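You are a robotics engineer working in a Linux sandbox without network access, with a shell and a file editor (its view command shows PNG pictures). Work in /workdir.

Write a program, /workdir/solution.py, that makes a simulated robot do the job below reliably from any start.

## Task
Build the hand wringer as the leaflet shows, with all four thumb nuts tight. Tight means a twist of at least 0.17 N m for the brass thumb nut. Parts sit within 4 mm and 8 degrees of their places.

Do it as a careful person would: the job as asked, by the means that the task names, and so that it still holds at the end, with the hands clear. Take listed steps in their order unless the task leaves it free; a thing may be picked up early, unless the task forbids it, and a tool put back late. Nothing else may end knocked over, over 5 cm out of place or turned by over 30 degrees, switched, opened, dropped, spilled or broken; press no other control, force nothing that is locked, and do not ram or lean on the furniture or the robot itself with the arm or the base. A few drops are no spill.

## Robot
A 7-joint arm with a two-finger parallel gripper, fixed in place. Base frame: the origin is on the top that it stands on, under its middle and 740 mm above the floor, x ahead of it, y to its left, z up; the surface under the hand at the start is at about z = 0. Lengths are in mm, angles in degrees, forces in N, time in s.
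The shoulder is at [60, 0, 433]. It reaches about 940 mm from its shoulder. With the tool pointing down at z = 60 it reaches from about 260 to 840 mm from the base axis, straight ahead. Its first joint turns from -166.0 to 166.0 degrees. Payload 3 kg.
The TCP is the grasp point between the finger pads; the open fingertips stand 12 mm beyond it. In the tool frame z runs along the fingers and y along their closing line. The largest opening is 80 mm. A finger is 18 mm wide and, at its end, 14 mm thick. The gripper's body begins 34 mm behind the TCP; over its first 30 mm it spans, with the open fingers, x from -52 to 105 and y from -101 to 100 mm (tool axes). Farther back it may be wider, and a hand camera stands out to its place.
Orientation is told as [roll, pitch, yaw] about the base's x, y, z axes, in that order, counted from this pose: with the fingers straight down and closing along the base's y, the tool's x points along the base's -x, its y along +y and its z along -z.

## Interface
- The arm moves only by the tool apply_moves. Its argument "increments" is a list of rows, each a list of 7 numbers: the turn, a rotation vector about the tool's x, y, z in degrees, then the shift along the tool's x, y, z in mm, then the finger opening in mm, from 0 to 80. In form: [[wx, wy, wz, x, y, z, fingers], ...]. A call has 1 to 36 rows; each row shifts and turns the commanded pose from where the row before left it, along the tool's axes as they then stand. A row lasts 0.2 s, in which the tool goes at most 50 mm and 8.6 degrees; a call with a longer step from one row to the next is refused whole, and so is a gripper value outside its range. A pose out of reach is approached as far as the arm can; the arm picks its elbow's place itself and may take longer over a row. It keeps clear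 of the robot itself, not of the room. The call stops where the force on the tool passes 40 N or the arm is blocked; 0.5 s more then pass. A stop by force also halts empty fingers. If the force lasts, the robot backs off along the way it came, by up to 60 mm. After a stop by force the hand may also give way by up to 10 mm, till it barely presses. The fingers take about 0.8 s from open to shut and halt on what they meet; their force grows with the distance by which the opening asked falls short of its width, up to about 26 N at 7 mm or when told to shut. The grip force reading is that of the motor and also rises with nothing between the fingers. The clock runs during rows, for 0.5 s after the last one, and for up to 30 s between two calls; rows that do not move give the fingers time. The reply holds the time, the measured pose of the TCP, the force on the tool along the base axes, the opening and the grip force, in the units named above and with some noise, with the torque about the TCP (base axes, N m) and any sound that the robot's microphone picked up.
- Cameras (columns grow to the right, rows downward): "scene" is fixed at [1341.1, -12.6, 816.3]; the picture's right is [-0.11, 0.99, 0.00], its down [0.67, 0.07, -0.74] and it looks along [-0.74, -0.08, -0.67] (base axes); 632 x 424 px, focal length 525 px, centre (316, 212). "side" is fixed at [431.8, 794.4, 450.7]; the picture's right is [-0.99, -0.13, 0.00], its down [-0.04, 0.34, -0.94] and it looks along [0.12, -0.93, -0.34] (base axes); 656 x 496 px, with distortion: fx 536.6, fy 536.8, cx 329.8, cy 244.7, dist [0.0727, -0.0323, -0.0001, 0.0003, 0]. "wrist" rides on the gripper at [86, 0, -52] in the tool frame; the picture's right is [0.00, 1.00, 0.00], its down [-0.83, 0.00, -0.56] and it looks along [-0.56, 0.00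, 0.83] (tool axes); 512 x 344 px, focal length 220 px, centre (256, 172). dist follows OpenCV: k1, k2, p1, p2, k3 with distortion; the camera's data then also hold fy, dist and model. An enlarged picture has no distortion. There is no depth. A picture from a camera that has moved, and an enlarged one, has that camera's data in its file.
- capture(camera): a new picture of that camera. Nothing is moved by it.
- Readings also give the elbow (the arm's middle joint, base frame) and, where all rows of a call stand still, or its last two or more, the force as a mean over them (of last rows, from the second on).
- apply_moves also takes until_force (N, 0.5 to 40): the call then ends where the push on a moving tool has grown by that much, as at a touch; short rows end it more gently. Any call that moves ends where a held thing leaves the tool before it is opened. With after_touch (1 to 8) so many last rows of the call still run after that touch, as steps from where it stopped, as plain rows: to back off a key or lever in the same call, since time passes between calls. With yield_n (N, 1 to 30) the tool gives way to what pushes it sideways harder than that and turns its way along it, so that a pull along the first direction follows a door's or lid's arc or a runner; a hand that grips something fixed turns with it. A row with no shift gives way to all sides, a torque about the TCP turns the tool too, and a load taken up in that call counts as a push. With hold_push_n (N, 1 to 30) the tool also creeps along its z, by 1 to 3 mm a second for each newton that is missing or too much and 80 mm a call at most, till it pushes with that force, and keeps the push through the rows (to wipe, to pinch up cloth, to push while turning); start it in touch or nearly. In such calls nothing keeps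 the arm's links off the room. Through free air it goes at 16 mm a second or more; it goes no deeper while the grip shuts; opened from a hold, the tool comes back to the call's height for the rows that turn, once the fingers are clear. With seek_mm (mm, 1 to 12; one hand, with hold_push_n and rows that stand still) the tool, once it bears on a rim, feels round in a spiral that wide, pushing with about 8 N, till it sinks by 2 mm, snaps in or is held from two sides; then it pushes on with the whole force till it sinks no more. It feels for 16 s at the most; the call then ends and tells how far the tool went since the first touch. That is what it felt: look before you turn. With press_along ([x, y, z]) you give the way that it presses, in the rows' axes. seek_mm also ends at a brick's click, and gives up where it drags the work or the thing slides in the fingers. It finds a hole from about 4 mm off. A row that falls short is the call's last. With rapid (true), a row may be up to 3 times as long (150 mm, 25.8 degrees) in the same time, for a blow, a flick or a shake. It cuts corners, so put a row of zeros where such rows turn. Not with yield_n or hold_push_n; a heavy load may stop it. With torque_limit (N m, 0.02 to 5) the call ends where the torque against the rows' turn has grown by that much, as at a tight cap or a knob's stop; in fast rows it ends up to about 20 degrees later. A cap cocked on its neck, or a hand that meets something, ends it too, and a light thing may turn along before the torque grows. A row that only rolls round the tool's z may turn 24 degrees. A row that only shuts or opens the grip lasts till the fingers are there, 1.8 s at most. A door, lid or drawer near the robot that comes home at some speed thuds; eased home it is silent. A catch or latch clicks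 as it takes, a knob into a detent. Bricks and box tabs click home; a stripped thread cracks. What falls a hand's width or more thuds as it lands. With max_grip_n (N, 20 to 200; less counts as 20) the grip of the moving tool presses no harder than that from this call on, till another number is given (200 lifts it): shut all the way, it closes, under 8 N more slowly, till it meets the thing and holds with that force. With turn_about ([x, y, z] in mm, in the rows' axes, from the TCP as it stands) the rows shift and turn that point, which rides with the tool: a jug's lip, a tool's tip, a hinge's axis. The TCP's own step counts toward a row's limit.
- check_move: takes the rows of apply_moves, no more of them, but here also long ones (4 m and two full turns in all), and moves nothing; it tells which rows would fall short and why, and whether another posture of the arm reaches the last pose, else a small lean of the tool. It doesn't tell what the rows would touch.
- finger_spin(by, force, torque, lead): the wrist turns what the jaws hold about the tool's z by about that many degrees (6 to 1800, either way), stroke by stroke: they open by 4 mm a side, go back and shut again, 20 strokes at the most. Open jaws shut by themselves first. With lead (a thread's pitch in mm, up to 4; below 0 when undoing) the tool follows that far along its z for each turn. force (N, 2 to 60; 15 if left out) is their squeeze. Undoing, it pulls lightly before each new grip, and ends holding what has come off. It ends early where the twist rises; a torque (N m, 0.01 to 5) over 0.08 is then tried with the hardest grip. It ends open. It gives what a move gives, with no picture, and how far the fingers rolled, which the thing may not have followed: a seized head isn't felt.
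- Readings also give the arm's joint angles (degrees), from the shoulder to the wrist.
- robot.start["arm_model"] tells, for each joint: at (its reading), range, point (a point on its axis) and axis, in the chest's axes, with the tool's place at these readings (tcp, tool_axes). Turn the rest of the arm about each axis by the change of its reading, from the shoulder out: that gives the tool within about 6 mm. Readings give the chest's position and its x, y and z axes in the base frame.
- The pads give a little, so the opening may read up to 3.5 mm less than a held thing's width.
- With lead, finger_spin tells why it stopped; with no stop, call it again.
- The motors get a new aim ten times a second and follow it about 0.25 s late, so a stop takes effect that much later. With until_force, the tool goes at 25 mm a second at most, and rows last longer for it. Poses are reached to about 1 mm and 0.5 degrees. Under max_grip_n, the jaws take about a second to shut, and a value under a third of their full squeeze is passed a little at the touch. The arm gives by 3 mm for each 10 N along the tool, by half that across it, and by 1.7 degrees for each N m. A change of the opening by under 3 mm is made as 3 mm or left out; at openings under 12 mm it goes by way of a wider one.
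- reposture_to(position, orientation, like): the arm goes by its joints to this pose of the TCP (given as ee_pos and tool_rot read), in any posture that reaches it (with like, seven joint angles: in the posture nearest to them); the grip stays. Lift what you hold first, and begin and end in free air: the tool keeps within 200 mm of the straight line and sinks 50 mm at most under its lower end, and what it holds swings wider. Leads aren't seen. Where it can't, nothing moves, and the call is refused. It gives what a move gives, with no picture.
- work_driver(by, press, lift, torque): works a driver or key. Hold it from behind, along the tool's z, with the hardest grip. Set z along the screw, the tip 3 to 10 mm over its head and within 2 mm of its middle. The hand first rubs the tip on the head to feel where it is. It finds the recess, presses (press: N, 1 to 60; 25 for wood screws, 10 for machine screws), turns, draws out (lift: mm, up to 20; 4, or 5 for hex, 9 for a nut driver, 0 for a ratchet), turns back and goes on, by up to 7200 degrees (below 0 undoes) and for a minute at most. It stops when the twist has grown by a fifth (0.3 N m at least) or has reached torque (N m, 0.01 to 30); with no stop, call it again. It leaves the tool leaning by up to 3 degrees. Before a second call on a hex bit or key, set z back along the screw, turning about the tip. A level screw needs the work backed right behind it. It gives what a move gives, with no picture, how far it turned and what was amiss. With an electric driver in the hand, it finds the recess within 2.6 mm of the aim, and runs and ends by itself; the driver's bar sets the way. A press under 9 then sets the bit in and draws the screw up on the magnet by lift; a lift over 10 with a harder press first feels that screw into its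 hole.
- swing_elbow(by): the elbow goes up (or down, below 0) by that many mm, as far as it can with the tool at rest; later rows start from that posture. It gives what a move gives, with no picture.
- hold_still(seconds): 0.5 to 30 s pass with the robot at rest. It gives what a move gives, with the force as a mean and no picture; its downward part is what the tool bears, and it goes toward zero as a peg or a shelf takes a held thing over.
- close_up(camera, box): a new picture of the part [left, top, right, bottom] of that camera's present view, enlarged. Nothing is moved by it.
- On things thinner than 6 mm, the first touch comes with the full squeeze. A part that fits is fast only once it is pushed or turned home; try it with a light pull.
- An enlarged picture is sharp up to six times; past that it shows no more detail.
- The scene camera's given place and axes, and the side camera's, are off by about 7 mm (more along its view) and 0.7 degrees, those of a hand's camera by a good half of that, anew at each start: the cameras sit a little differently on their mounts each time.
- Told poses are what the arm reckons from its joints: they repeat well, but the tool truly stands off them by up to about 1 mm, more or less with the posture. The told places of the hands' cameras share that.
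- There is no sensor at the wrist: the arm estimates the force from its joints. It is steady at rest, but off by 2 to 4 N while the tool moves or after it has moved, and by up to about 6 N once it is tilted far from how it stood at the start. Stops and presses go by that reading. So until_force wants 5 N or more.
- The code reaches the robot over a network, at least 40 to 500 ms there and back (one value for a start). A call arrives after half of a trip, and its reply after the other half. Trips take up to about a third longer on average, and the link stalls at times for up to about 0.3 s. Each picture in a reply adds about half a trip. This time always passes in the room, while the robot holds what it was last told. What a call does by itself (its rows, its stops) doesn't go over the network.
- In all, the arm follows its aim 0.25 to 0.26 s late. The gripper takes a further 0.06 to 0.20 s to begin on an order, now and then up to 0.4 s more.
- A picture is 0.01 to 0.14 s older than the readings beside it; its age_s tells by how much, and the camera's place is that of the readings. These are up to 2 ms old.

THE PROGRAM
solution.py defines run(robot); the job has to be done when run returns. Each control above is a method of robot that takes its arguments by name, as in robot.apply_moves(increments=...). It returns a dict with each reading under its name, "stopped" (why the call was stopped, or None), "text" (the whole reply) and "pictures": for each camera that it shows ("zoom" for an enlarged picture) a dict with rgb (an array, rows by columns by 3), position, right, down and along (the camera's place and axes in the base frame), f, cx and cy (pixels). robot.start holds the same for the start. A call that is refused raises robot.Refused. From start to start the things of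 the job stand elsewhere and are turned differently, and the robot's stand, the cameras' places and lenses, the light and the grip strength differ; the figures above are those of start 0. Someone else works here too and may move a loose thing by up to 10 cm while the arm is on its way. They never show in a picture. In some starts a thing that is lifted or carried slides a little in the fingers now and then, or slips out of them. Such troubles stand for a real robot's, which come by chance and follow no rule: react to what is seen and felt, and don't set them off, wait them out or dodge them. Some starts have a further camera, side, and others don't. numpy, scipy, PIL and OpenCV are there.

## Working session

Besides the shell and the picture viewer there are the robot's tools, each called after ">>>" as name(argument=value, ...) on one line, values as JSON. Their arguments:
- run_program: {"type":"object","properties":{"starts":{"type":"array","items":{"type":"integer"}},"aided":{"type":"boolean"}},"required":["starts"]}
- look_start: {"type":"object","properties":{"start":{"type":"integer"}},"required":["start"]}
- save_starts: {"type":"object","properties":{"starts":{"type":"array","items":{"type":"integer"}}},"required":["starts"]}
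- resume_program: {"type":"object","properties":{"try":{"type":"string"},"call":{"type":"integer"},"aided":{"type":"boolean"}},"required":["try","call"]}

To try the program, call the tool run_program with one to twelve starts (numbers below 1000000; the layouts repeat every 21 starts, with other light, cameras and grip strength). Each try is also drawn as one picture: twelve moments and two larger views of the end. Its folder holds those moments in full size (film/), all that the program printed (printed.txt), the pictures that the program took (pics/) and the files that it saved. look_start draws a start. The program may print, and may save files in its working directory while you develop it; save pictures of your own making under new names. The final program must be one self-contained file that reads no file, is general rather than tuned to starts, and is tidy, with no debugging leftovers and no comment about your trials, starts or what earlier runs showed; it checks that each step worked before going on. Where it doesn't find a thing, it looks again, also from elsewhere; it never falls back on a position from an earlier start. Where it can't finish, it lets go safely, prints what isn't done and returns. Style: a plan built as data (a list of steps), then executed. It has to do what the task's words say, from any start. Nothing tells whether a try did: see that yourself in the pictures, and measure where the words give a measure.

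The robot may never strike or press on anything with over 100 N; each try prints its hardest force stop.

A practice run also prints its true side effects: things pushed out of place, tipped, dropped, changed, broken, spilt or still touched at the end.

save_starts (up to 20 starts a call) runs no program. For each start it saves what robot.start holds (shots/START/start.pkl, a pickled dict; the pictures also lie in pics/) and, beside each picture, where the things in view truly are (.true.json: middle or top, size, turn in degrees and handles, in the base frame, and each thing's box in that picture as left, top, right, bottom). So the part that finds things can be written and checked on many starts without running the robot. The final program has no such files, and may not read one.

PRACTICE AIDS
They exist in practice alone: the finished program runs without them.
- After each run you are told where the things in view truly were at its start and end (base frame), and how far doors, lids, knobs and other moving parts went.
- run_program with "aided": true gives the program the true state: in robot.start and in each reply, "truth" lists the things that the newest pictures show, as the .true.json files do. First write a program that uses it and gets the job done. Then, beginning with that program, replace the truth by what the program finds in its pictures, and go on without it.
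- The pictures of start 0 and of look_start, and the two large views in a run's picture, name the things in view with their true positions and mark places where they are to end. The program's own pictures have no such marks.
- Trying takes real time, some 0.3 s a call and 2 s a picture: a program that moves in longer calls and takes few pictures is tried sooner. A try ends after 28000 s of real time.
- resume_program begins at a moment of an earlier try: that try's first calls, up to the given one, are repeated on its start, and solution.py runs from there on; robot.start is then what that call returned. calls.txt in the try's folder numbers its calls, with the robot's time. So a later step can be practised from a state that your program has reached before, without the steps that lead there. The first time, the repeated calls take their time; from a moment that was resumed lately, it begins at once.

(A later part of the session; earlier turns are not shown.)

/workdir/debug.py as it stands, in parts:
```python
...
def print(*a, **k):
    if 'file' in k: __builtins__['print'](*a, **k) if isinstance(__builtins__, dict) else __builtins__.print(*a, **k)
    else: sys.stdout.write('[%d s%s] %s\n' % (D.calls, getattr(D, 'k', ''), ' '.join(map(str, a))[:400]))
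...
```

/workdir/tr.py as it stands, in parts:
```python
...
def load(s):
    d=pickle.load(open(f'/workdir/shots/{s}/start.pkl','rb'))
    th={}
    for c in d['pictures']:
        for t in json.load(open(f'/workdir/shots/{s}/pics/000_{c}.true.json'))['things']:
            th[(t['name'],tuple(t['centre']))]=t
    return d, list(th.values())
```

```bash
cd /workdir && cat src/70_job.py
```

```text
# ---------------------------------------------------------------- doing the job

TRIES = 6
TIGHT = 0.185  # N m: the twist that a nut has to stand
LEAD, STROKE = 1.0, 290.0


class Job:
    """load is what the jaws hold, bench the outline of the used part of the table, drawn how far the rack has come."""

    def __init__(self, robot):
        self.robot, self.arm = robot, Arm(robot)
        self.scene = Scene(self.arm, [Thing(STAND, np.eye(4))])
        self.eyes, self.planner = Eyes(robot, self.arm, self.scene), Planner(self.arm, self.scene)
        self.load, self.bench, self.drawn = None, None, 0.0
        self.built, self.trouble = {}, None

    # ------------------------------------------------------------ moving

    def check(self, stopped):
        """Raises a setback if the last move was stopped, or if the load has left the jaws."""
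        if self.load and self.arm.width < self.load.grip.width - 6:
            thing, self.load = self.load.thing, None
            self.forget([thing], self.arm.tool)
            raise Setback(f"the {thing.kind.name} has slipped out of the jaws")
        if self.load:
            self.load.thing.place = self.arm.tool @ self.load.in_hand
        if stopped:
            raise Setback(f"the arm was stopped: {stopped}")

    def move(self, tool, mm=15.0):
        self.check(self.arm.slide(tool, mm))

    def feel(self, tool, mm=5.0, force=10.0):
        """Moves slowly toward a pose till it touches something; tells how far it is left from the pose."""
        left = apart(self.arm.tool, tool)[0]
        while True:
            before, stopped = left, self.arm.slide(tool, mm, until_force=force)
            self.check(None)
            left = apart(self.arm.tool, tool)[0]
            if not stopped or left < 1.5 or left > before - 1.5:
                return left

    def travel(self, joints):
        arm = self.arm
        route = self.scene.route(joints, arm.width, self.load)
        if route is None:
            raise Setback("there is no free way for the arm")
        up, down = route
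        for posture in up:
            self.move(arm.forward(posture)[0])
        self.check(arm.swing(down[0]))
        for posture in down[1:]:
            self.move(arm.forward(posture)[0], 12)

    def face(self, points, distance, skip=(), unlike=(), pitch=20):
        """Brings the camera to where it sees the points, with the tool turned otherwise than in the poses unlike."""
        for farther in (0, 50, 100, 160):
            postures = [joints for joints in self.eyes.viewpoints(points, distance + farther, skip, self.load, pitch)
                        if all(apart(self.arm.forward(joints)[0], tool)[1] > 70 for tool in unlike)]
            for joints in postures[:3]:
                if self.scene.route(joints, self.arm.width, self.load):
                    return self.travel(joints)
        raise Setback("the camera can't be brought there")

    # ------------------------------------------------------------ looking round

    def look_over(self):
        """Finds the frame and the leaflet, moving the arm out of the picture if need be."""
        arm, picture = self.arm, self.robot.start["pictures"]["scene"]
        for share in (1.0, 0.55, 0.8, None):
            frame, leaflet = overview(picture)
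            if leaflet is not None:
                self.scene.things += [Thing(FRAME, frame), Thing(LEAFLET, leaflet)]
                return
            if share:
                self.move(shifted(arm.tool, (315 - arm.tool[2, 3]) * Z))
                target = (arm.tool if frame is None else frame)[:3, 3] * (share, share, 0)
                target *= max(1, 330 / np.linalg.norm(target))
                joints = arm.posture(pose(target + 315 * Z, arm.tool[:3, :3]))
                if joints is not None:
                    self.check(arm.swing(joints))
                picture = self.robot.capture(camera="scene")["pictures"]["scene"]
        raise Setback("the frame and the leaflet are not to be seen")

    def find_frame(self, spread, turn):
        frame = self.scene.frame
        for distance in (380, 440, 330):
            self.face(carry(frame.place, FRAME.shape.corners), distance, [frame])
            view = self.eyes.picture()
            self.eyes.learn_table(view)
            score, place = self.eyes.locate(frame, spread, turn, view)
            if score > FOUND:
                self.scene.move_frame(place)
                return view
            spread, turn = 130, 45
        raise Setback("the frame is not to be seen")

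    def orient(self):
        """Finds the frame, the leaflet and how the camera sits on the hand."""
        scene, eyes = self.scene, self.eyes
        scene.things[1:] = []
        self.look_over()
        leaflet, before = scene.all_of(LEAFLET)[0], scene.frame.place
        behind = (inverse(before) @ self.arm.tool)[1, 3] - 120
        if behind > 0:
            self.move(shifted(self.arm.tool, -behind * before[:3, 1]))
        views = [self.find_frame(45, 6)]
        leaflet.place = scene.frame.place @ inverse(before) @ leaflet.place
        for side, count in ((1, 4), (-1, 2)):
            cheek, taken = carry(scene.frame.place, grid((0, 25, 0), 25) + (side * 112, 0, 130)), []
            with contextlib.suppress(Setback):
                for _ in range(count):
                    self.face(cheek, 150, [scene.frame], taken)
                    taken.append(self.arm.tool)
                    views.append(eyes.picture())
        if len(views) < 4 or eyes.calibrate(views) < FOUND:
            raise Setback("the views of the frame don't agree")
        self.face(carry(leaflet.place, grid((230, 20, 0), 20) - 20 * Y), 380)
        score, place = eyes.locate(leaflet, 25, 5, eyes.picture())
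        if score > FOUND:
            leaflet.place = place

    def missing(self):
        """The kinds of which the plan needs more than are known."""
        wanted = collections.Counter(step.kind for step in PLAN)
        return [kind for kind, count in wanted.items() if len(self.scene.all_of(kind)) < count]

    def forget(self, things, place):
        """Strikes things off the scene, to be looked for from this place outward."""
        self.scene.things = [thing for thing in self.scene.things if thing not in things]
        self.trouble = place[:3, 3] * (1, 1, 0)

    def examine(self, kind, point):
        """Looks at a point from up to three sides, and adds the thing to the scene if it lies there."""
        scene, tools, views, span = self.scene, [], [], 0.5 * kind.size + 22
        with contextlib.suppress(Setback):
            for _ in range(3):
                self.face(point + grid((span / 2, span / 2, 0), span / 4), 215 + 0.4 * kind.size, unlike=tools, pitch=0)
                tools.append(self.arm.tool)
                view = self.eyes.picture(point + grid((1, 1, 1), 1) * (span, span, 20))
                views.append(self.eyes.expect(Thing(kind, pose(point)), view))
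        room = len(views) > 1 and carve(kind, views, point, scene)
        score, place = fit_tumbled(kind, views, *room, scene) if room else (0, None)
        if score > (SURE if kind.size > 100 else FOUND):
            crossed = [t for t in scene.things if t.kind is not RACK and kind.shape.gap(t.kind.shape, inverse(place) @ t.place, 0) < -3]
            if all(t.kind.grips and t.seat is None for t in crossed):
                self.forget(crossed, place)
                scene.add(Thing(kind, settled(kind, place)))

    def retrieve(self, view, tried):
        """Examines the points of a view at which a lost thing may lie, but for those tried."""
        suspects = [(kind, point) for kind in self.missing() for point in self.eyes.suspects(view, kind)]
        for kind, point in sorted(suspects, key=lambda suspect: np.linalg.norm(suspect[1] - self.trouble)):
            if kind in self.missing() and all(np.linalg.norm(point - other) > 18 for other in tried[kind]):
                tried[kind].append(point)
                self.examine(kind, point)
        return np.zeros((0, 3))

    def survey(self):
        """Looks over the bench, from the place of trouble outward, till all parts are known or it has been everywhere."""
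        scene, eyes, first, tried = self.scene, self.eyes, self.bench is None, collections.defaultdict(list)
        points = carry(scene.frame.place, grid((690, 300, 0), 30) + (0, -60, 8 if first else 18))
        points = points[(np.linalg.norm((points - self.arm.points[0])[:, :2], axis=1) < 900) & (points[:, 0] > 120)]
        x, y, _ = carry(inverse(scene.all_of(LEAFLET)[0].place), points).T
        points = points[(np.abs(x) > 220) | (y < -5)]
        points = points[in_sight(points, np.array([600, 0, 5000]), eyes.bodies()[1:]) if first else scene.distance(points) > 2]
        seed = scene.frame.place[:3, 3] if self.trouble is None else self.trouble
        weights, leads = np.exp(-np.linalg.norm(points - seed, axis=1) / 160), np.zeros(len(points), bool)
        near = np.linalg.norm(points[:, None] - points, axis=2) < 110
        for _ in range(16):
            if not self.missing():
                break
            patch = near[np.argmax(near @ (weights * np.where(leads, 100, 1)))]
            unseen = patch & (first | (weights > 0.1 * weights[patch].max()))
            weights[patch] *= 0.2
            leads[patch] = False
            try:
                self.face(points[unseen], 340)
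            except Setback:
                weights[patch] *= 0.01
                continue
            view = eyes.picture()
            view.gauge(eyes.table, eyes.bodies()[1:])
            view.cover(eyes.bodies())
            self.trouble = seed
            doubts = eyes.spot(view, self.missing) if first else self.retrieve(view, tried)
            doubted = np.linalg.norm(points[:, None] - doubts[::5], axis=2).min(1, initial=99) < 45
            seen = view.inside(view.project(points), 20) & (np.linalg.norm(points - view.camera[:3, 3], axis=1) < 500)
            for shift in grid((12, 12, 0), 12)[::2]:
                seen &= view.shows(points + shift)
            weights[seen & ~doubted] *= 0.01
            leads |= doubted
        self.trouble = None
        if first:
            corners = [carry(thing.place, thing.kind.shape.corners) for thing in scene.things[1:]]
            self.bench = ConvexHull(np.vstack([[np.zeros(3)], *corners])[:, :2]).equations

    # ------------------------------------------------------------ taking and laying down

    def reach_for(self, take):
        """Brings the open jaws round a thing, after a close look at it."""
        arm, thing = self.arm, take.thing
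        if self.scene.clearance(arm.joints, take.opening) > 5:
            arm.jaws(take.opening)
        self.travel(take.joints)
        score, place = self.eyes.locate(thing, 8, 12)
        if score < FOUND:
            self.forget([thing], thing.place)
            raise Setback(f"the {thing.kind.name} is no longer where it lay")
        if not thing.kind.period and abs(place[2, 2]) > 0.99:
            place = pose(place[:3, 3], thing.place[:3, :3])
        distance, angle = apart(thing.place, place)
        self.scene.move(thing, place)
        if distance > 2.5 or angle > 3:
            take = self.planner.take(thing, take.grip)
            if take is None:
                raise Setback(f"the {thing.kind.name} has to be taken another way")
        tool = thing.place @ take.grip.tool
        if abs(take.opening - arm.opening) > 1:
            arm.jaws(take.opening)
        self.move(between(tool, tool @ standoff(thing.kind), 0.6), 10)
        if self.feel(tool) > 3:
            self.planner.failed.append((thing, take.grip))
            raise Setback(f"something is in the way of the jaws at the {thing.kind.name}")

    def grasp(self, take):
        arm, thing, grip = self.arm, take.thing, take.grip
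        self.reach_for(take)
        arm.jaws(0)
        if abs(arm.width + 1 - grip.width) > 3:
            self.planner.failed.append((thing, grip))
            arm.jaws(take.opening)
            raise Setback(f"the jaws have not closed on the {thing.kind.name}")
        in_hand = inverse(grip.tool)
        in_hand[[0, 2], 3] = (inverse(arm.tool) @ thing.place)[[0, 2], 3]
        self.load = Load(thing, in_hand, grip, thing.place)

    def lift(self):
        if self.feel(shifted(self.arm.tool, LIFT * Z), force=25) > 4:
            raise Setback(f"the {self.load.thing.kind.name} is caught")

    def let_go(self, place):
        self.load.thing.place, width, self.load = place, self.load.grip.width, None
        self.arm.jaws(width + 5)

    def withdraw(self, kind):
        """Draws the open jaws back from a thing on the table."""
        self.feel(self.arm.tool @ pose((0, 0, -20)), force=15)
        self.move(self.arm.tool @ standoff(kind) @ pose((0, 0, 20)))

    def lay_down(self, place):
        thing, grip = self.load.thing, self.load.grip
        tool = place @ inverse(self.load.in_hand)
        above = self.arm.posture(shifted(tool, LIFT * Z))
        if max(np.array(apart(self.arm.tool, tool)) - (LIFT, 0)) > 5 and above is not None:
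            self.travel(above)
        self.feel(shifted(tool, -2 * Z), 3, 7)
        self.let_go(place)
        self.withdraw(thing.kind)

    def lay_aside(self, thing):
        take = self.planner.any_take(thing)
        place = take and self.planner.spot(take, self.bench)
        if place is None:
            return False
        self.grasp(take)
        self.lift()
        self.lay_down(place)
        if take.grip.face:
            self.forget([thing], place)
            self.examine(thing.kind, carry(place, thing.kind.shape.middle))
            self.survey()
        return True

    def haul(self, take, distance):
        """Draws the rack along by its top roller."""
        self.grasp(take)
        start, origin, way = self.arm.tool, self.load.origin, self.scene.riders()[0].place[:3, 1]
        self.feel(shifted(start, distance * way), force=18)
        gone = (self.arm.tool - start)[:3, 3] @ way
        self.let_go(origin)
        self.scene.move(take.thing, shifted(origin, gone * way))
        self.drawn += gone
        self.withdraw(TOP_ROLLER)

    def make_room(self, step):
        """Moves things till the step's part can be taken, and returns how to take it."""
        planner = self.planner
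        for turn in range(12):
            if turn < 6 and (thing := planner.astray()) and self.lay_aside(thing):
                continue
            if step.kind in ROLLERS and (haul := planner.haul(step, self.drawn)) and haul[1]:
                self.haul(*haul)
                continue
            if take := planner.ways(step):
                return take
            thing = planner.in_the_way(step, self.drawn)
            if not thing or not self.lay_aside(thing):
                break
        raise Setback(f"the arm can't get at the {step.kind.name}")

    # ------------------------------------------------------------ building in

    def sight_frame(self, step, spread):
        """Measures the frame round the step's seat."""
        score, frame = self.eyes.frame_near(step.seat[0], 45 + step.kind.size / 2, spread)
        if score < FOUND:
            self.find_frame(130, 45)
            raise Setback("the frame is no longer where it stood")
        self.scene.move_frame(frame)

    def sight_load(self, spread):
        """Measures how the held part sits in the jaws."""
        load = self.load
        score, in_hand = self.eyes.in_hand(load, spread)
        if score < FOUND:
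            raise Setback(f"the {load.thing.kind.name} doesn't sit in the jaws as it should")
        load.in_hand, load.thing.place = in_hand, self.arm.tool @ in_hand

    def build_in(self, step):
        arm, load = self.arm, self.load
        put = min(self.planner.puts(step, load.grip, [load.thing]), default=None,
                  key=lambda put: put.cost + 0.03 * abs(put.joints[6] - arm.joints[6]))
        if put is None:
            raise Setback(f"the {step.kind.name} can't be built in with this grip")

        def tool_at(height):
            return self.planner.over_seat(step, put.turn, height) @ inverse(load.in_hand)

        self.travel(put.joints)
        if step.aside:
            self.move(shifted(arm.tool, step.aside * self.scene.frame.place[:3, 1]))
        self.sight_load(6)
        self.sight_frame(step, 6)
        self.move(tool_at(clear_height(step.kind) - 3), 10)
        if self.feel(tool_at(step.entry + 7)) > 3:
            raise Setback(f"the {step.kind.name} has met something over its seat")
        self.sight_load(2)
        if step.kind is not BOARD:
            self.sight_frame(step, 2)
        self.move(tool_at(step.entry + 3), 6)
        left = self.feel(tool_at(max(step.entry - 6, step.release)), 1, 12)
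        if left < 1.5:
            self.feel(tool_at(step.release), 4, 12)
        if (arm.tool - tool_at(step.release))[2, 3] > step.slack:
            arm.seek()
            self.feel(shifted(arm.tool, min(0, (tool_at(step.release) - arm.tool)[2, 3]) * Z), 4, 12)
        if (arm.tool - tool_at(step.release))[2, 3] > step.slack:
            raise Setback(f"the {step.kind.name} doesn't go into its seat")
        self.built[step], load.thing.seat = load.thing, flat(*step.seat, put.turn)
        self.let_go(self.scene.frame.place @ load.thing.seat)
        self.rise()

    def inspect(self, step, rise=8):
        """How the step's part stands off its seat, in mm and degrees, as seen from up to three sides; None if not seen."""
        thing, tools, offs = self.built[step], [], []
        for _ in range(3):
            self.face(carry(thing.place, thing.kind.shape.skin[::7]), 60 + max(90, thing.kind.size), [thing], tools)
            tools.append(self.arm.tool)
            self.sight_frame(step, 3)
            score, off = self.eyes.seated(thing, rise)
            if score > FOUND:
                offs.append(apart(np.eye(4), off))
                if offs[-1][0] < 2.5 and offs[-1][1] < 6:
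                    break
        return min(offs, default=None)

    def fit(self, step):
        """Builds in the step's part, and makes sure that it sits in its place."""
        if step not in self.built:
            if not self.load:
                if step.kind in self.missing() or self.trouble is not None:
                    self.survey()
                self.grasp(self.make_room(step))
                self.lift()
                if step.kind is TOP_ROLLER:
                    self.load.in_hand = self.load.in_hand @ self.load.grip.tool @ inverse(self.load.grip.upright)
            self.build_in(step)
        off = self.inspect(step)
        if off is None:
            self.forget([self.built.pop(step)], self.arm.tool)
            raise Setback(f"the {step.kind.name} is not to be seen in its seat")
        if off[0] > 3.5 or off[1] > 7:
            raise Setback(f"the {step.kind.name} stands {off[0]:.0f} mm and {off[1]:.0f} degrees off its seat")

    def tighten(self, step):
        """Runs a nut down its thread till the pads slip on it, and tries its twist."""
        arm, nut, grip = self.arm, self.built[step], NUT.grips[0]
        put = min(self.planner.puts(step, grip, [nut]), default=None, key=lambda put: put.cost + 0.1 * abs(put.joints[6] + 60))
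        if put is None:
            raise Setback("the jaws can't get at the nut")
        opening = grip.width + 10
        arm.jaws(opening)
        self.travel(put.joints)
        self.sight_frame(step, 6)
        if self.feel(self.planner.over_seat(step, put.turn, step.seat[2] - step.thread / 2) @ grip.tool, 3) > 2:
            raise Setback("something is in the way of the jaws at the nut")
        self.check(arm.roll((arm.low[6] + 20 - arm.joints[6], opening)))
        needed, tight = int((360 * step.thread / LEAD + 120) / STROKE), False
        for stroke in range(needed + 4):
            self.check(arm.roll((STROKE, 0), (-STROKE, opening)))
            if stroke >= needed:
                tight = arm.resists(TIGHT)
                self.check(arm.roll((arm.low[6] + 20 - arm.joints[6], opening)))
                if tight:
                    break
        nut.seat[2, 3] = step.seat[2] - step.thread
        self.scene.move_frame(self.scene.frame.place)
        self.rise()
        off = self.inspect(step)
        if not tight or off is None or off[0] > 2.5:
            raise Setback("the nut is not yet tight")

    # ------------------------------------------------------------ setbacks

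    def rise(self):
        """Lifts the hand straight up, gently at first."""
        self.feel(shifted(self.arm.tool, 25 * Z), force=15)
        self.move(shifted(self.arm.tool, max(0, 200 - self.arm.tool[2, 3]) * Z))

    def recover(self):
        """Brings the hand clear after a setback; a part that has failed twice is laid back, to be taken anew."""
        self.feel(shifted(self.arm.tool, 25 * Z), force=15)
        if self.load:
            self.load.setbacks += 1
            if self.load.setbacks > 1:
                thing, origin = self.load.thing, self.load.origin
                self.planner.failed.append((thing, self.load.grip))
                self.lay_down(origin)

    def persist(self, action, *arguments):
        """Does something, beginning anew after each setback; tells whether it got done."""
        for attempt in range(TRIES):
            try:
                if attempt:
                    self.recover()
                action(*arguments)
                return True
            except Setback as setback:
                print(f"Setback: {setback}.")
        return False

    def finish(self):
        """Lays down what the jaws still hold, and takes the hand clear."""
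        if self.load:
            self.lay_down(self.load.origin)
        self.move(shifted(self.arm.tool, max(0, 280 - self.arm.tool[2, 3]) * Z))


def run(robot):
    job, todo = Job(robot), list(PLAN)
    if job.persist(job.orient):
        while todo and job.persist(job.fit, todo[0]) and (not todo[0].thread or job.persist(job.tighten, todo[0])):
            todo.pop(0)
    job.persist(job.finish)
    print("Not done: " + "; ".join(map(str, todo)) if todo else "The wringer is built.")
```

```bash
cd /workdir && cat debug.py; cat probe.py; cat mk.sh mkp.sh; cat t3.py; cat t2.py; cat ed.py; cat dbg.py
```

```text
# ================================================================ DEBUG (not in the final program)
import pickle, time, traceback, os, sys
np.set_printoptions(precision=2, suppress=True, linewidth=170)
KINDS = {k.name: k for k in (FRAME, RACK, LEAFLET, STAND, TRAY, LOWER_BLOCK, UPPER_BLOCK, CRANK_ROLLER, TOP_ROLLER, BUFFER, YOKE, NUT, BOARD)}
class D:
    calls = 0; truths = []; n = 0; log = []; job = None; pic = None; quiet = 0; f = None
def say(*a):
    if D.f is None: D.f = open('trace.txt', 'w')
    print(f'[{D.calls}]', *a, file=D.f, flush=True)
class Tap:
    def __init__(s, robot): s.r = robot; s.start = robot.start; s.Refused = robot.Refused
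    def __getattr__(s, name):
        fn = getattr(s.r, name)
        def call(**k):
            D.calls += 1
            r = fn(**k)
            if r.get('truth') and name in ('capture', 'close_up'): D.truths.append((D.calls, r['truth']))
            if name in ('capture', 'close_up'): D.pic = 0 if D.pic is None else D.pic + 1
            elif name != 'hold_still':
                say('  ', name, len(k.get('increments', ())), k.get('until_force', ''), 't%.0f' % r['t'], np.array(r['ee_pos']), np.array(r['tool_rot']), 'F', np.array(r['wrist_force']), 'w', r['width'], 'g', r['gripper_force'], (r['stopped'] or '').split('; the commanded')[0], r['text'][r['text'].find('fingers rolled'):].replace('\n', ' ')[:40] if name == 'finger_spin' else '', ' '.join(l for l in r['text'].split('\n') if 'sound' in l.lower() or 'short' in l.lower()))
            return r
        return call
def dump(job):
    e, a = job.eyes, job.arm
    return dict(arm={k: v for k, v in vars(a).items() if k not in ('robot', 'reply')}, things=[(t.kind.name, t.place, t.seat) for t in job.scene.things],
                eyes=dict(lens=e.lens, mount=e.mount, table=e.table), wide=dict(f=e.wide.f, centre=e.wide.centre, size=e.wide.size),
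                job={k: v for k, v in vars(job).items() if k not in ('robot', 'arm', 'scene', 'eyes', 'planner', 'load', 'built')}, calls=D.calls,
                built={PLAN.index(s): job.scene.things.index(t) for s, t in job.built.items()})
def restore(robot, st):
    job = Job.__new__(Job); job.robot = robot; job.load = job.trouble = None; vars(job).update(st['job'])
    a = job.arm = Arm.__new__(Arm); vars(a).update(st['arm']); a.robot = robot
    if robot is not None and 'ee_pos' in robot.start: a.read(robot.start, a.aim)
    job.scene = Scene(a, [Thing(KINDS[n], p, s) for n, p, s in st['things']])
    e = job.eyes = Eyes.__new__(Eyes); vars(e).update(st['eyes']); e.robot, e.arm, e.scene = robot, a, job.scene
    e.wide = View.__new__(View); vars(e.wide).update(st['wide'])
    job.built = {PLAN[k]: job.scene.things[i] for k, i in st.get('built', {}).items()}
    job.planner = Planner(a, job.scene); D.calls = st['calls']
    return job
_best_fit = best_fit
def overlay(view, shape, place, text):
    im = (255 * (np.ascontiguousarray(view.rgb[:, :, ::-1]) / 255.) ** 0.75).astype(np.uint8)
    for u in view.outline(shape, inverse(view.camera) @ place)[1]: cv2.circle(im, tuple(int(v) for v in np.round(u * 16)), 10, (255, 0, 255), -1, cv2.LINE_AA, 4)
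    cv2.putText(im, text, (4, 14), 0, 0.5, (0, 255, 255), 1); return im
def best_fit(shape, view, guesses, *a, **k):
    t0 = time.time(); score, place = _best_fit(shape, view, guesses, *a, **k); views = [view]
    name = next(n for n, kk in KINDS.items() if kk.shape is shape)
    g = guesses[len(guesses) // 2]; d = inverse(g) @ place
    say('fit', D.n, name, 'pic', D.pic, 'score %.2f' % score, 'at', place[:3, 3], 'yaw %.1f' % yaw_of(place), *(('up', place[2, :3]) if len(views) > 1 else ('d', d[:3, 3], spin_of(d))), '%.1fs' % (time.time() - t0))
    os.makedirs('fits', exist_ok=True); cv2.imwrite('fits/%03d.jpg' % D.n, np.hstack([overlay(v, shape, place, '%d %s %.2f' % (D.n, name, score)) for v in views]))
    if len(views) == 1:
        D.log.append(dict(args=(guesses, a, k), n=D.n, name=name, pic=D.pic, score=score, place=place, guess=g, told=view.told, camera=view.camera,
                      covers=[(next((n for n, kk in KINDS.items() if kk.shape is s), 'hand'), p) for s, p in view.covers], width=D.job.arm.width if D.job else 0,
                      table=D.job.eyes.table if D.job else None))
    D.n += 1
    return score, place
_tumbled, _carve = fit_tumbled, carve
def carve(kind, views, point, scene):
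    vs = [dict(rgb=v.rgb, f=v.f, centre=v.centre, camera=v.camera, table=v.table.astype(np.float16), width=D.job.arm.width, covers=[(next((n for n, kk in KINDS.items() if kk.shape is s), 'hand'), p) for s, p in v.covers]) for v in views]
    pickle.dump(dict(kind=kind.name, views=vs, point=point), open('exam%03d_%d.pkl' % (D.n, D.calls), 'wb'))
    r = _carve(kind, views, point, scene)
    if r is None: say('examine', kind.name, 'nothing at', point)
    return r
def fit_tumbled(kind, views, point, *a):
    t0 = time.time(); r = _tumbled(kind, views, point, *a)
    say('examine', D.n, kind.name, len(views), 'score %.2f' % r[0], carry(r[1], kind.shape.middle).round(1), 'up', r[1][2, :3], '%.0fs' % (time.time() - t0))
    for t in (D.truths[-1][1] if D.truths else []):
        if np.linalg.norm(np.array(t['centre']) - point) < 5 + kind.size / 4: say('   truth', t['name'], t['centre'], 'tilt', t.get('tilt'))
    os.makedirs('fits', exist_ok=True); cv2.imwrite('fits/%03d.jpg' % D.n, np.hstack([overlay(v, kind.shape, r[1], '%d %s %.2f' % (D.n, kind.name, r[0])) for v in views])); D.n += 1
    return r
_cal = Eyes.calibrate
def cal(self, views):
    r = _cal(self, views); say('calibrate', len(views), 'share %.2f' % r, 'mount', self.mount[:3, 3], spin_of(self.mount), 'frame', self.scene.frame.place[:3, 3], yaw_of(self.scene.frame.place)); return r
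Eyes.calibrate = cal
_init = Setback.__init__
def sb(self, *a): _init(self, *a); say('SETBACK', *a)
Setback.__init__ = sb
_inspect = Job.inspect
def inspect(self, step, *a):
    r = _inspect(self, step, *a); say('inspect', step, r and np.array(r)); return r
Job.inspect = inspect
def print(*a, **k):
    if 'file' in k: __builtins__['print'](*a, **k) if isinstance(__builtins__, dict) else __builtins__.print(*a, **k)
    else: sys.stdout.write('[%d s%s] %s\n' % (D.calls, getattr(D, 'k', ''), ' '.join(map(str, a))[:400]))
_run = run
def run(robot):
    tap = Tap(robot); t0 = time.time()
    try:
        if RESUME:
            job = D.job = restore(tap, pickle.load(open(f'/workdir/runs/{RESUME[0]}/state{RESUME[1]}.pkl', 'rb')))
        else:
            job = D.job = Job(tap)
            if not job.persist(job.orient): return
        for k in range(RESUME[1] if RESUME else 0, UPTO + 1):
            if k == len(PLAN): job.persist(job.finish); print('DONE'); break
            pickle.dump(dump(job), open(f'state{k}.pkl', 'wb')); step = PLAN[k]; D.k = k
            if k == UPTO: break
            say('STEP', k, step, 'real %.0f' % (time.time() - t0))
            if not (job.persist(job.fit, step) and (not step.thread or job.persist(job.tighten, step))): print('GAVE UP'); job.persist(job.finish); break
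    except Exception:
        say(traceback.format_exc()); print(traceback.format_exc()[-300:])
    finally:
        pickle.dump(D.log, open('log.pkl', 'wb')); pickle.dump(D.truths, open('truths.pkl', 'wb')); print('calls', D.calls, 'real %.0f' % (time.time() - t0))
def run(robot):
    tap = Tap(robot); t0 = time.time()
    try:
        job = D.job = restore(tap, pickle.load(open('/workdir/runs/034_start0/state1.pkl', 'rb'))); arm = job.arm
        def truth(kind_name, near):
            r = tap.capture(camera='scene'); ts = [t for t in r['truth'] if np.linalg.norm(np.array(t['centre'][:2]) - near[:2]) < 45 and kind_name in t['name']]
            return [(t['centre'], t['yaw'], t['tilt']) for t in ts]
        for kind, pitch, push, direction in ((NUT, 0, 6, 1), (NUT, 35, 6, -1), (LOWER_BLOCK, 0, 6, 1), (BUFFER, 0, 5, 1), (YOKE, 20, 6, -1), (BOARD, 0, 8, 1), (UPPER_BLOCK, 0, 6, 1)):
            best = None
            for thing in job.scene.loose(kind):
                if kind is NUT and np.linalg.norm(thing.place[:2, 3] - (345, -117)) > 50: continue
                for yaw in range(0, 360, 30):
                    top = thing.place[:3, 3] + kind.shape.corners[-1, 2] * Z
                    tool = pose(top) @ grips(0, (yaw,), 0, (pitch,))[0].tool
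                    tool = shifted(tool, -(tool[:3, 2] * 12 + tool[:3, 0] * -9 * np.sign(pitch)) * (1, 1, 0))
                    for a in range(0, 360, 45):
                        d = 30 * spin(a * Z) @ X
                        if abs(d @ tool[:3, 1]) > 15: continue
                        q = arm.posture(shifted(tool, 40 * Z))
                        if q is None: continue
                        g = min(job.scene.gap(kind.shape, shifted(thing.place, s * d), [thing], False) for s in (0.5, 1)); g = min(g, job.scene.gap(hand_shape(0), tool, [thing], False), job.scene.gap(hand_shape(0), shifted(tool, d), [thing], False))
                        if best is None or g > best[0]: best = g, thing, tool, d, q
            g, thing, tool, d, q = best
            arm.jaws(0); job.travel(q); before = truth(kind.name[-4:], thing.place[:3, 3])
            job.move(shifted(tool, 8 * Z), 8); job.feel(shifted(tool, -3 * Z), 2, 6)
            start = arm.tool; arm.slide(shifted(arm.tool, d), 4, hold_push_n=push, press_along=(-arm.tool[2, :3]).tolist())
            say('SHOW', kind.name, pitch, 'gap %.0f' % g, 'hand went', (arm.tool - start)[:3, 3], 'F', arm.reply['wrist_force'], arm.reply['stopped'])
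            job.rise(); say('SHOW   ', before, truth(kind.name[-4:], thing.place[:3, 3] + d / 2)); thing.place = shifted(thing.place, d)
    except Exception:
        say(traceback.format_exc()); print(traceback.format_exc()[-300:])
#!/bin/bash
# mk.sh UPTO [try k]
cd /workdir
if [ -n "$2" ]; then R="('$2', $3)"; python3 -c "import pickle;print('resume at call',pickle.load(open('runs/$2/state$3.pkl','rb'))['calls'])"; else R=None; fi
(cat src/*.py; echo; echo "UPTO, RESUME = $1, $R"; cat debug.py) > solution.py
python3 -m py_compile solution.py
#!/bin/bash
cd /workdir; (cat src/*.py; echo; echo "UPTO, RESUME = 99, None"; cat debug.py probe.py) > solution.py; python3 -m py_compile solution.py
# offline Monte Carlo of the planner: python3 t3.py plain|move|drop "range(..)" [n]
from t2 import *
import copy
class Fake(Job):
    def __init__(s,arm,sc):
        s.arm,s.scene,s.planner=arm,sc,Planner(arm,sc); s.drawn=0; s.out=[]; s.load=None; s.trouble=None; s.built={}
        s.bench=ConvexHull(np.vstack([[(0,0)]]+[carry(t.place,t.kind.shape.corners)[:,:2] for t in sc.things if t.kind is not STAND])).equations
    def fr(s,T): return carry(inverse(s.scene.frame.place),T[:3,3])[:2].round().astype(int)
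    def go(s,q,op,load=None):
        if ROUTES and 'NO' in goto(s.arm,s.scene,q,op,load): s.out.append('NOROUTE')
        s.arm.joints=q; s.arm.tool=s.arm.forward(q)[0]
    def grasp(s,tk): s.go(tk.joints,tk.opening); s.load=Load(tk.thing,inverse(tk.grip.tool),tk.grip,tk.thing.place); s.tk=tk
    def lift(s): lifted(s.arm,s.tk)
    def lay_down(s,place):
        t,g=s.load.thing,s.load.grip; s.out.append('<%s f%d p%d l%d %s>%s>'%(t.kind.name,g.face,g.pitch,g.left,s.fr(t.place),s.fr(place)))
        q=s.arm.posture(shifted(place@g.tool,LIFT*Z)); s.go(q,g.width,s.load); t.place=place; s.load=None
        s.arm.tool=place@g.tool@standoff(t.kind); s.arm.joints=s.arm.solve(s.arm.tool,q)
    def forget(s,things,place): s.last=things[0]
    def examine(s,kind,point):
        t=s.last; R=t.place[:3,:3]
        if kind.flip==180 and R[2,2]<-0.5: R=R@spin(180*X)
        if not kind.period and abs(R[2,2])<0.5: z=unit(R[:,2]*(1,1,0)); R=np.array([np.cross(Z,z),Z,z]).T
        f=np.abs(R[2]).argmax(); up=R[:,f]*np.sign(R[2,f]); a=np.cross(up,Z); n=np.linalg.norm(a)
        if n>1e-9: R=spin(a/n*np.degrees(np.arcsin(n)))@R
        t.place=pose(point*(1,1,0))@lying(kind.shape,spin_of(R))
    def survey(s): pass
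    def haul(s,tk,d):
        s.out.append('[haul %d]'%d); s.go(tk.joints,tk.opening); s.drawn+=d; R=s.scene.riders(); v=d*R[0].place[:3,1]
        for t in R: t.place=shifted(t.place,v)
    def nudge(s,n): s.out.append('{nudge %s %s>%s}'%(n.thing.kind.name,s.fr(n.thing.place),s.fr(shifted(n.thing.place,n.shift)))); n.thing.place=shifted(n.thing.place,n.shift)
    def step(s,st):
        if not s.scene.loose(st.kind): return True
        try: tk=s.make_room(st); ok=True; th=tk.thing; s.grasp(tk); s.lift()
        except Setback: ok=False; th=s.scene.loose(st.kind)[0]; s.out.append('%s!%s %s'%(st.kind.name.upper(),s.fr(th.place),'nospot' if any(s.planner.any_take(t) for t in s.scene.loose(st.kind)) else 'notake'))
        if ok:
            put=min(s.planner.puts(st,tk.grip,[th]),key=lambda p:p.cost)
            if st.kind is TOP_ROLLER: s.load.in_hand=inverse(tk.grip.upright)
            s.go(put.joints,tk.grip.width,s.load)
        s.load=None; th.seat=flat(*st.seat); th.place=s.scene.frame.place@th.seat; return ok
    def fork(s):
        f=copy.copy(s); f.arm=copy.copy(s.arm); f.scene=Scene(f.arm,[Thing(t.kind,t.place,t.seat) for t in s.scene.things]); f.planner=Planner(f.arm,f.scene); f.out=[]; return f
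W={NUT:[(0,.45),(1,.5),(2,.05)],BUFFER:[(0,.65),(2,.35)],LOWER_BLOCK:[(0,.4),(1,.35),(4,.2),(2,.05)],UPPER_BLOCK:[(0,.6),(1,.15),(2,.1),(4,.15)],YOKE:[(0,.75),(4,.25)]}
def disturb(f,st,mode,rng):
    th=f.scene.loose(st.kind)[0]; p0=th.place; I=inverse(f.scene.frame.place)
    for _ in range(200):
        face=0
        if mode=='move': a=rng.uniform(0,6.283); d=rng.uniform(30,100)*np.array([np.cos(a),np.sin(a),0]); yaw=rng.uniform(-30,30); g=6
        else:
            small=st.kind.size<50; d=np.r_[rng.normal(0,50 if small else 8,2),0]; yaw=rng.uniform(-180,180) if small else rng.uniform(-10,10); g=0.2
            if st.kind in W: face=rng.choice([a for a,_ in W[st.kind]],p=[b for _,b in W[st.kind]])
        P=flat(*(p0[:3,3]+d)[:2],0,yaw_of(p0)+yaw)@lying(st.kind.shape,FACES[face])
        if st.kind is UPPER_BLOCK and face==1: P=flat(*(p0[:3,3]+d)[:2],0,yaw)@lying(st.kind.shape,(152,0,0))
        if f.scene.gap(st.kind.shape,P,[th],table=False)>g and carry(I,P[:3,3])[1]>-260 and STAND.shape.distance(P[None,:3,3]+70*Z)[0]>5: th.place=P; return face,f.fr(P)
if __name__=='__main__':
  mode=sys.argv[1]; ROUTES=mode=='plain' or len(sys.argv)>4; n=bad=0
  for s in eval(sys.argv[2]):
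    t0=time.time(); job=Fake(*world(s)[:2]); rng=np.random.default_rng(s)
    for k,st in enumerate(PLAN):
        if mode!='plain' and st.kind not in ROLLERS and job.scene.loose(st.kind):
            for _ in range(int(sys.argv[3])):
                f=job.fork(); t1=time.time(); d=disturb(f,st,mode,rng); ok=True
                for s2 in PLAN[k:]:
                    if s2.kind is st.kind: ok&=f.step(s2)
                n+=1; bad+=not ok
                if not ok or time.time()-t1>40 or 'NOROUTE' in f.out: print(s,k,*d,' '.join(f.out),'%.0fs'%(time.time()-t1),flush=True)
        job.step(st)
    if mode!='plain': print('#',s,n,bad,flush=True)
    if mode=='plain': print(s,' '.join(job.out),'%.0fs'%(time.time()-t0),flush=True)
  print('cases',n,'failed',bad)
from dev import *
from tr import load
leaf=pickle.load(open('leaf.pkl','rb'))
KN={'wringer frame':FRAME,'drip tray':TRAY,'crank roller':CRANK_ROLLER,'top roller':TOP_ROLLER,'lower block':LOWER_BLOCK,'upper block':UPPER_BLOCK,'rubber buffer':BUFFER,'cheek yoke':YOKE,'feed board':BOARD,'brass thumb nut':NUT}
def world(s):
    d,th=load(s)
    class R: start=d
    arm=Arm(R); sc=Scene(arm,[Thing(STAND,np.eye(4))]); sc.things.append(Thing(LEAFLET,leaf[s if s!=12 else 33]))
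    for t in th:
        k=KN.get(t['name'])
        if not k: continue
        T=flat(*t['centre'][:2],k.rest,t.get('yaw',0) if k.period else 0)
        if k is CRANK_ROLLER: T=T@flat(-28.5,0)
        if not any(o.kind is k and apart(o.place,T)[0]<5 for o in sc.things): sc.things.append(Thing(k,T))
    a,b=sc.all_of(TOP_ROLLER)[0].place,sc.all_of(CRANK_ROLLER)[0].place
    d=a[:2,3]-b[:2,3]
    sc.things.append(Thing(RACK,flat(*(a[:2,3]+b[:2,3])/2,0,yaw_of(a)+(180 if a[:2,1]@d<0 else 0))))
    return arm,sc,Planner(arm,sc)
def goto(arm,sc,q,op,load=None):
    r=sc.route(q,op,load); arm.joints=q; arm.tool=arm.forward(q)[0]; return '/%s'%('%d%d'%(len(r[0]),len(r[1])-1) if r else 'NOROUTE')
def lifted(arm,tk):
    arm.tool=shifted(tk.thing.place@tk.grip.tool,LIFT*Z); arm.joints=arm.solve(arm.tool,tk.joints)
def simulate(arm,sc,pl,out):
    drawn=0
    bench=ConvexHull(np.vstack([[(0,0)]]+[carry(t.place,t.kind.shape.corners)[:,:2] for t in sc.things if t.kind is not STAND])).equations
    def aside(t):
        tk=pl.any_take(t); pc=tk and pl.spot(tk,bench)
        if pc is None: out.append('<NOSPOT %s>'%t.kind.name); return False
        o='<%s %s>%s'%(t.kind.name,carry(inverse(sc.frame.place),t.place[:3,3])[:2].round(),carry(inverse(sc.frame.place),pc[:3,3])[:2].round()); o+=goto(arm,sc,tk.joints,tk.opening); lifted(arm,tk)
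        t.place=pc; t2=pl.take(t,tk.grip); out.append(o+goto(arm,sc,t2.joints,tk.grip.width,Load(t,inverse(tk.grip.tool)))); return True
    for st in PLAN:
        th=sc.loose(st.kind)
        if not th: out.append('-'); continue
        tk=None
        for _ in range(5):
            if (t:=pl.astray()):
                if aside(t): continue
            if st.kind in ROLLERS:
                h=pl.haul(st,drawn)
                if h and h[1]:
                    out.append('[haul %d c%d]'%(h[1],h[0].grip.cost)+goto(arm,sc,h[0].joints,h[0].opening)); drawn+=h[1]; R=sc.riders(); d=h[1]*R[0].place[:3,1]
                    for t in R: t.place=shifted(t.place,d)
                    continue
            tk=pl.ways(st)
            if tk: break
            t=pl.in_the_way(st,drawn)
            if not t or not aside(t): break
        if tk is None: out.append(st.kind.name.upper()+'!'+str(th[0].place[:2,3].round())); thing=th[0]
        else:
            thing=tk.thing; o=st.kind.name[:2]+'%d'%tk.cost+goto(arm,sc,tk.joints,tk.opening); lifted(arm,tk)
            ih=inverse(tk.grip.upright if st.kind is TOP_ROLLER else tk.grip.tool); put=min(pl.puts(st,tk.grip,[thing]),key=lambda p:p.cost,default=None)
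            out.append(o+(goto(arm,sc,put.joints,tk.grip.width,Load(thing,ih)) if put else '/NOPUT'))
        thing.seat=flat(*st.seat); thing.place=sc.frame.place@thing.seat
if __name__=='__main__':
  for s in eval(sys.argv[1]):
    t0=time.time(); out=[]; simulate(*world(s),out)
    print(s,' '.join(out),'%.0fs'%(time.time()-t0),flush=True)
def sub(path, old, new):
    path='/workdir/src/'+path; s=open(path).read(); assert s.count(old)==1, (path, s.count(old), old[:70]); open(path,'w').write(s.replace(old,new))
def span(path, first, until, new):
    path='/workdir/src/'+path; s=open(path).read(); assert s.count(first)==1,(path,s.count(first),first); a=s.index(first); b=s.index(until,a+1) if until else len(s); open(path,'w').write(s[:a]+new+s[b:])
exec(open('/workdir/dev.py').read())
UPTO,RESUME=99,None
import os
os.makedirs('/workdir/v',exist_ok=True); os.chdir('/workdir/v')
exec(open('/workdir/debug.py').read())
def say(*a): print(*a)
def state(run,k):
    D.job=restore(None,pickle.load(open(f'/workdir/runs/{run}/state{k}.pkl','rb'))); return D.job
def log(run): return pickle.load(open(f'/workdir/runs/{run}/log.pkl','rb'))
def logged(run,e):
    v=View(pic(run,e['pic']+offset(run))); v.told=e['told']; v.camera=e['camera']
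    v.covers=[(hand_shape(round(e['width']),False) if n=='hand' else KINDS[n].shape,p) for n,p in e['covers']]; return v

import functools
@functools.cache
def offset(run):
    e=next(e for e in log(run) if e['pic'] is not None)
    return next(o for o in range(4) if np.allclose(pic(run,e['pic']+o)['position'],e['told'][:3,3],atol=0.02))
```

```bash
cd /workdir && ls runs | tr '\n' ' '; ls runs/032_start0 runs/040_start0 | head -60; python3 -c "
import pickle
for r in ('032_start0','040_start0'):
    try:
        s=pickle.load(open(f'runs/{r}/state1.pkl','rb')); print(r,s['calls'],s['job'].keys(),[t[0] for t in s['things']])
    except Exception as e: print(r,e)
"; cat v/o2.txt
```

```text
002_start0 004_start0 005_start0 006_start0 007_start0 008_start0 009_start0 010_start0 011_start0 012_start0 013_start0 014_start0 015_start0 016_start0 017_start0 018_start0 019_start0 020_start0 021_start0 022_start0 023_start0 024_start0 025_start0 026_start0 027_start0 028_start1 028_start2 028_start3 028_start4 028_start5 028_start6 029_start0 030_start0 031_start0 032_start0 032_start1 032_start19 032_start2 032_start3 032_start4 032_start5 032_start6 033_start0 034_start0 035_start6 036_start10 036_start11 036_start12 036_start14 036_start15 036_start16 036_start17 036_start18 036_start20 036_start7 036_start8 036_start9 040_start0 040_start10 040_start14 040_start7 runs/032_start0:
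calls.txt
film
film.png
fits
log.pkl
pics
printed.txt
solution.py
state0.pkl
state1.pkl
state10.pkl
state11.pkl
state12.pkl
state13.pkl
state14.pkl
state15.pkl
state2.pkl
state3.pkl
state4.pkl
state5.pkl
state6.pkl
state7.pkl
state8.pkl
state9.pkl
trace.txt
truths.pkl

runs/040_start0:
calls.txt
exam036_79.pkl
exam038_102.pkl
exam040_128.pkl
exam041_137.pkl
exam043_159.pkl
exam045_182.pkl
exam047_251.pkl
exam048_261.pkl
exam050_284.pkl
exam051_293.pkl
exam053_316.pkl
exam055_340.pkl
exam058_373.pkl
exam060_396.pkl
film
film.png
fits
log.pkl
pics
printed.txt
solution.py
trace.txt
truths.pkl
032_start0 84 dict_keys(['bench', 'drawn', 'trouble']) ['stand', 'frame', 'leaflet', 'feed board', 'feed board', 'rubber buffer', 'rubber buffer', 'lower block', 'lower block', 'thumb nut', 'thumb nut', 'upper block', 'upper block', 'top roller', 'crank roller', 'rack', 'drip tray', 'yoke', 'yoke', 'thumb nut', 'thumb nut']
040_start0 [Errno 2] No such file or directory: 'runs/040_start0/state1.pkl'
# 0 13 0
1 10 0 [171  28] YOKE![171  28] notake 5s
# 1 26 1
```

```bash
cd /workdir && sed -i 's#034_start0/state1#032_start0/state1#' probe.py && ./mkp.sh && echo ok
```

```text
ok
```

>>> resume_program(try="032_start0", call=84, aided=true)

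```text
start 0: the program ran to its end; ended at 245 s after 74 calls; force stops 0; side effects: none; picture: runs/041_start0/film.png
truly, at the start (base frame, mm): wringer frame middle [528.0, -207.0, 75.0], turned 136.0 degrees; drip tray middle [248.0, 60.0, 7.0], turned -115.0 degrees; crank roller middle [790.0, -441.0, 40.0], turned -113.0 degrees; top roller middle [735.0, -387.0, 40.0], turned -113.0 degrees; lower block middle [543.0, 64.0, 7.0], turned 124.0 degrees; upper block middle [551.0, -76.0, 11.0], turned 141.0 degrees; rubber buffer middle [460.0, 1.0, 8.0], turned 165.0 degrees; cheek yoke middle [404.0, -39.0, 5.0], turned -140.0 degrees; feed board middle [765.0, -137.0, 5.0], turned 134.0 degrees; lower block middle [498.0, 98.0, 7.0], turned 161.0 degrees; upper block middle [423.0, 21.0, 11.0], turned 136.0 degrees; rubber buffer middle [457.0, 137.0, 8.0], turned 136.0 degrees; cheek yoke middle [362.0, -58.0, 5.0], turned -129.0 degrees; feed board middle [702.0, -166.0, 5.0], turned 137.0 degrees; brass thumb nut middle [345.0, -117.0, 7.0], turned 149.0 degrees; brass thumb nut middle [283.0, -34.0, 7.0], turned 125.0 degrees
truly, at the end (base frame, mm): wringer frame middle [528.0, -207.0, 75.0], turned 136.0 degrees; drip tray middle [527.0, -207.0, 17.0], turned 136.0 degrees; crank roller middle [790.0, -441.0, 40.0], turned -113.0 degrees; top roller middle [735.0, -387.0, 40.0], turned -113.0 degrees; lower block middle [574.0, 63.0, 7.0], turned 124.0 degrees; upper block middle [551.0, -76.0, 11.0], turned 141.0 degrees; rubber buffer middle [460.0, 1.0, 8.0], turned 165.0 degrees; cheek yoke middle [404.0, -39.0, 5.0], turned -140.0 degrees; feed board middle [796.0, -138.0, 5.0], turned 134.0 degrees; lower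 block middle [498.0, 98.0, 7.0], turned 161.0 degrees; upper block middle [402.0, 41.0, 11.0], turned 136.0 degrees; rubber buffer middle [451.0, 144.0, 8.0], turned 137.0 degrees; cheek yoke middle [345.0, -40.0, 5.0], turned -129.0 degrees; feed board middle [702.0, -166.0, 5.0], turned 137.0 degrees; brass thumb nut middle [303.0, -117.0, 7.0], turned 149.0 degrees; brass thumb nut middle [283.0, -34.0, 7.0], turned 125.0 degrees
```

```bash
cd /workdir && grep SHOW runs/041_start0/trace.txt | cut -c1-260
```

```text
[92] SHOW thumb nut 0 gap 27 hand went [-20.1  20.3  -0.3] F [2.2, -1.0, 6.6] None
[95] SHOW    [([345.0, -117.0, 7.0], 149.0, 0)] [([324.0, -97.0, 7.0], 149.0, 0)]
[103] SHOW thumb nut 35 gap 10 hand went [-21.6 -21.1  -0.1] F [0.9, 1.3, 8.5] None
[106] SHOW    [([324.0, -97.0, 7.0], 149.0, 0)] [([303.0, -117.0, 7.0], 149.0, 0)]
[114] SHOW lower block 0 gap 30 hand went [30.8 -1.2  0.3] F [0.9, 1.1, 4.7] None
[117] SHOW    [([543.0, 64.0, 7.0], 124.0, 0)] [([574.0, 63.0, 7.0], 124.0, 0)]
[124] SHOW rubber buffer 0 gap 30 hand went [-21.3  20.5   2.3] F [-0.9, -4.0, 9.8] None
[127] SHOW    [([457.0, 137.0, 8.0], 136.0, 0)] [([451.0, 144.0, 8.0], 137.0, 0)]
[135] SHOW yoke 20 gap 16 hand went [-20.9  20.2   0. ] F [2.8, -3.6, 7.2] None
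[138] SHOW    [([404.0, -39.0, 5.0], -140.0, 0), ([362.0, -58.0, 5.0], -129.0, 0)] [([345.0, -40.0, 5.0], -129.0, 0)]
[145] SHOW feed board 0 gap 30 hand went [31.5 -0.6  0.2] F [-1.8, 0.3, 7.1] None
[148] SHOW    [([765.0, -137.0, 5.0], 134.0, 0)] [([796.0, -138.0, 5.0], 134.0, 0)]
[155] SHOW upper block 0 gap 25 hand went [-20.1  20.6  -0.2] F [2.9, -1.9, 5.5] None
[158] SHOW    [([423.0, 21.0, 11.0], 136.0, 0)] [([402.0, 41.0, 11.0], 136.0, 0)]
```

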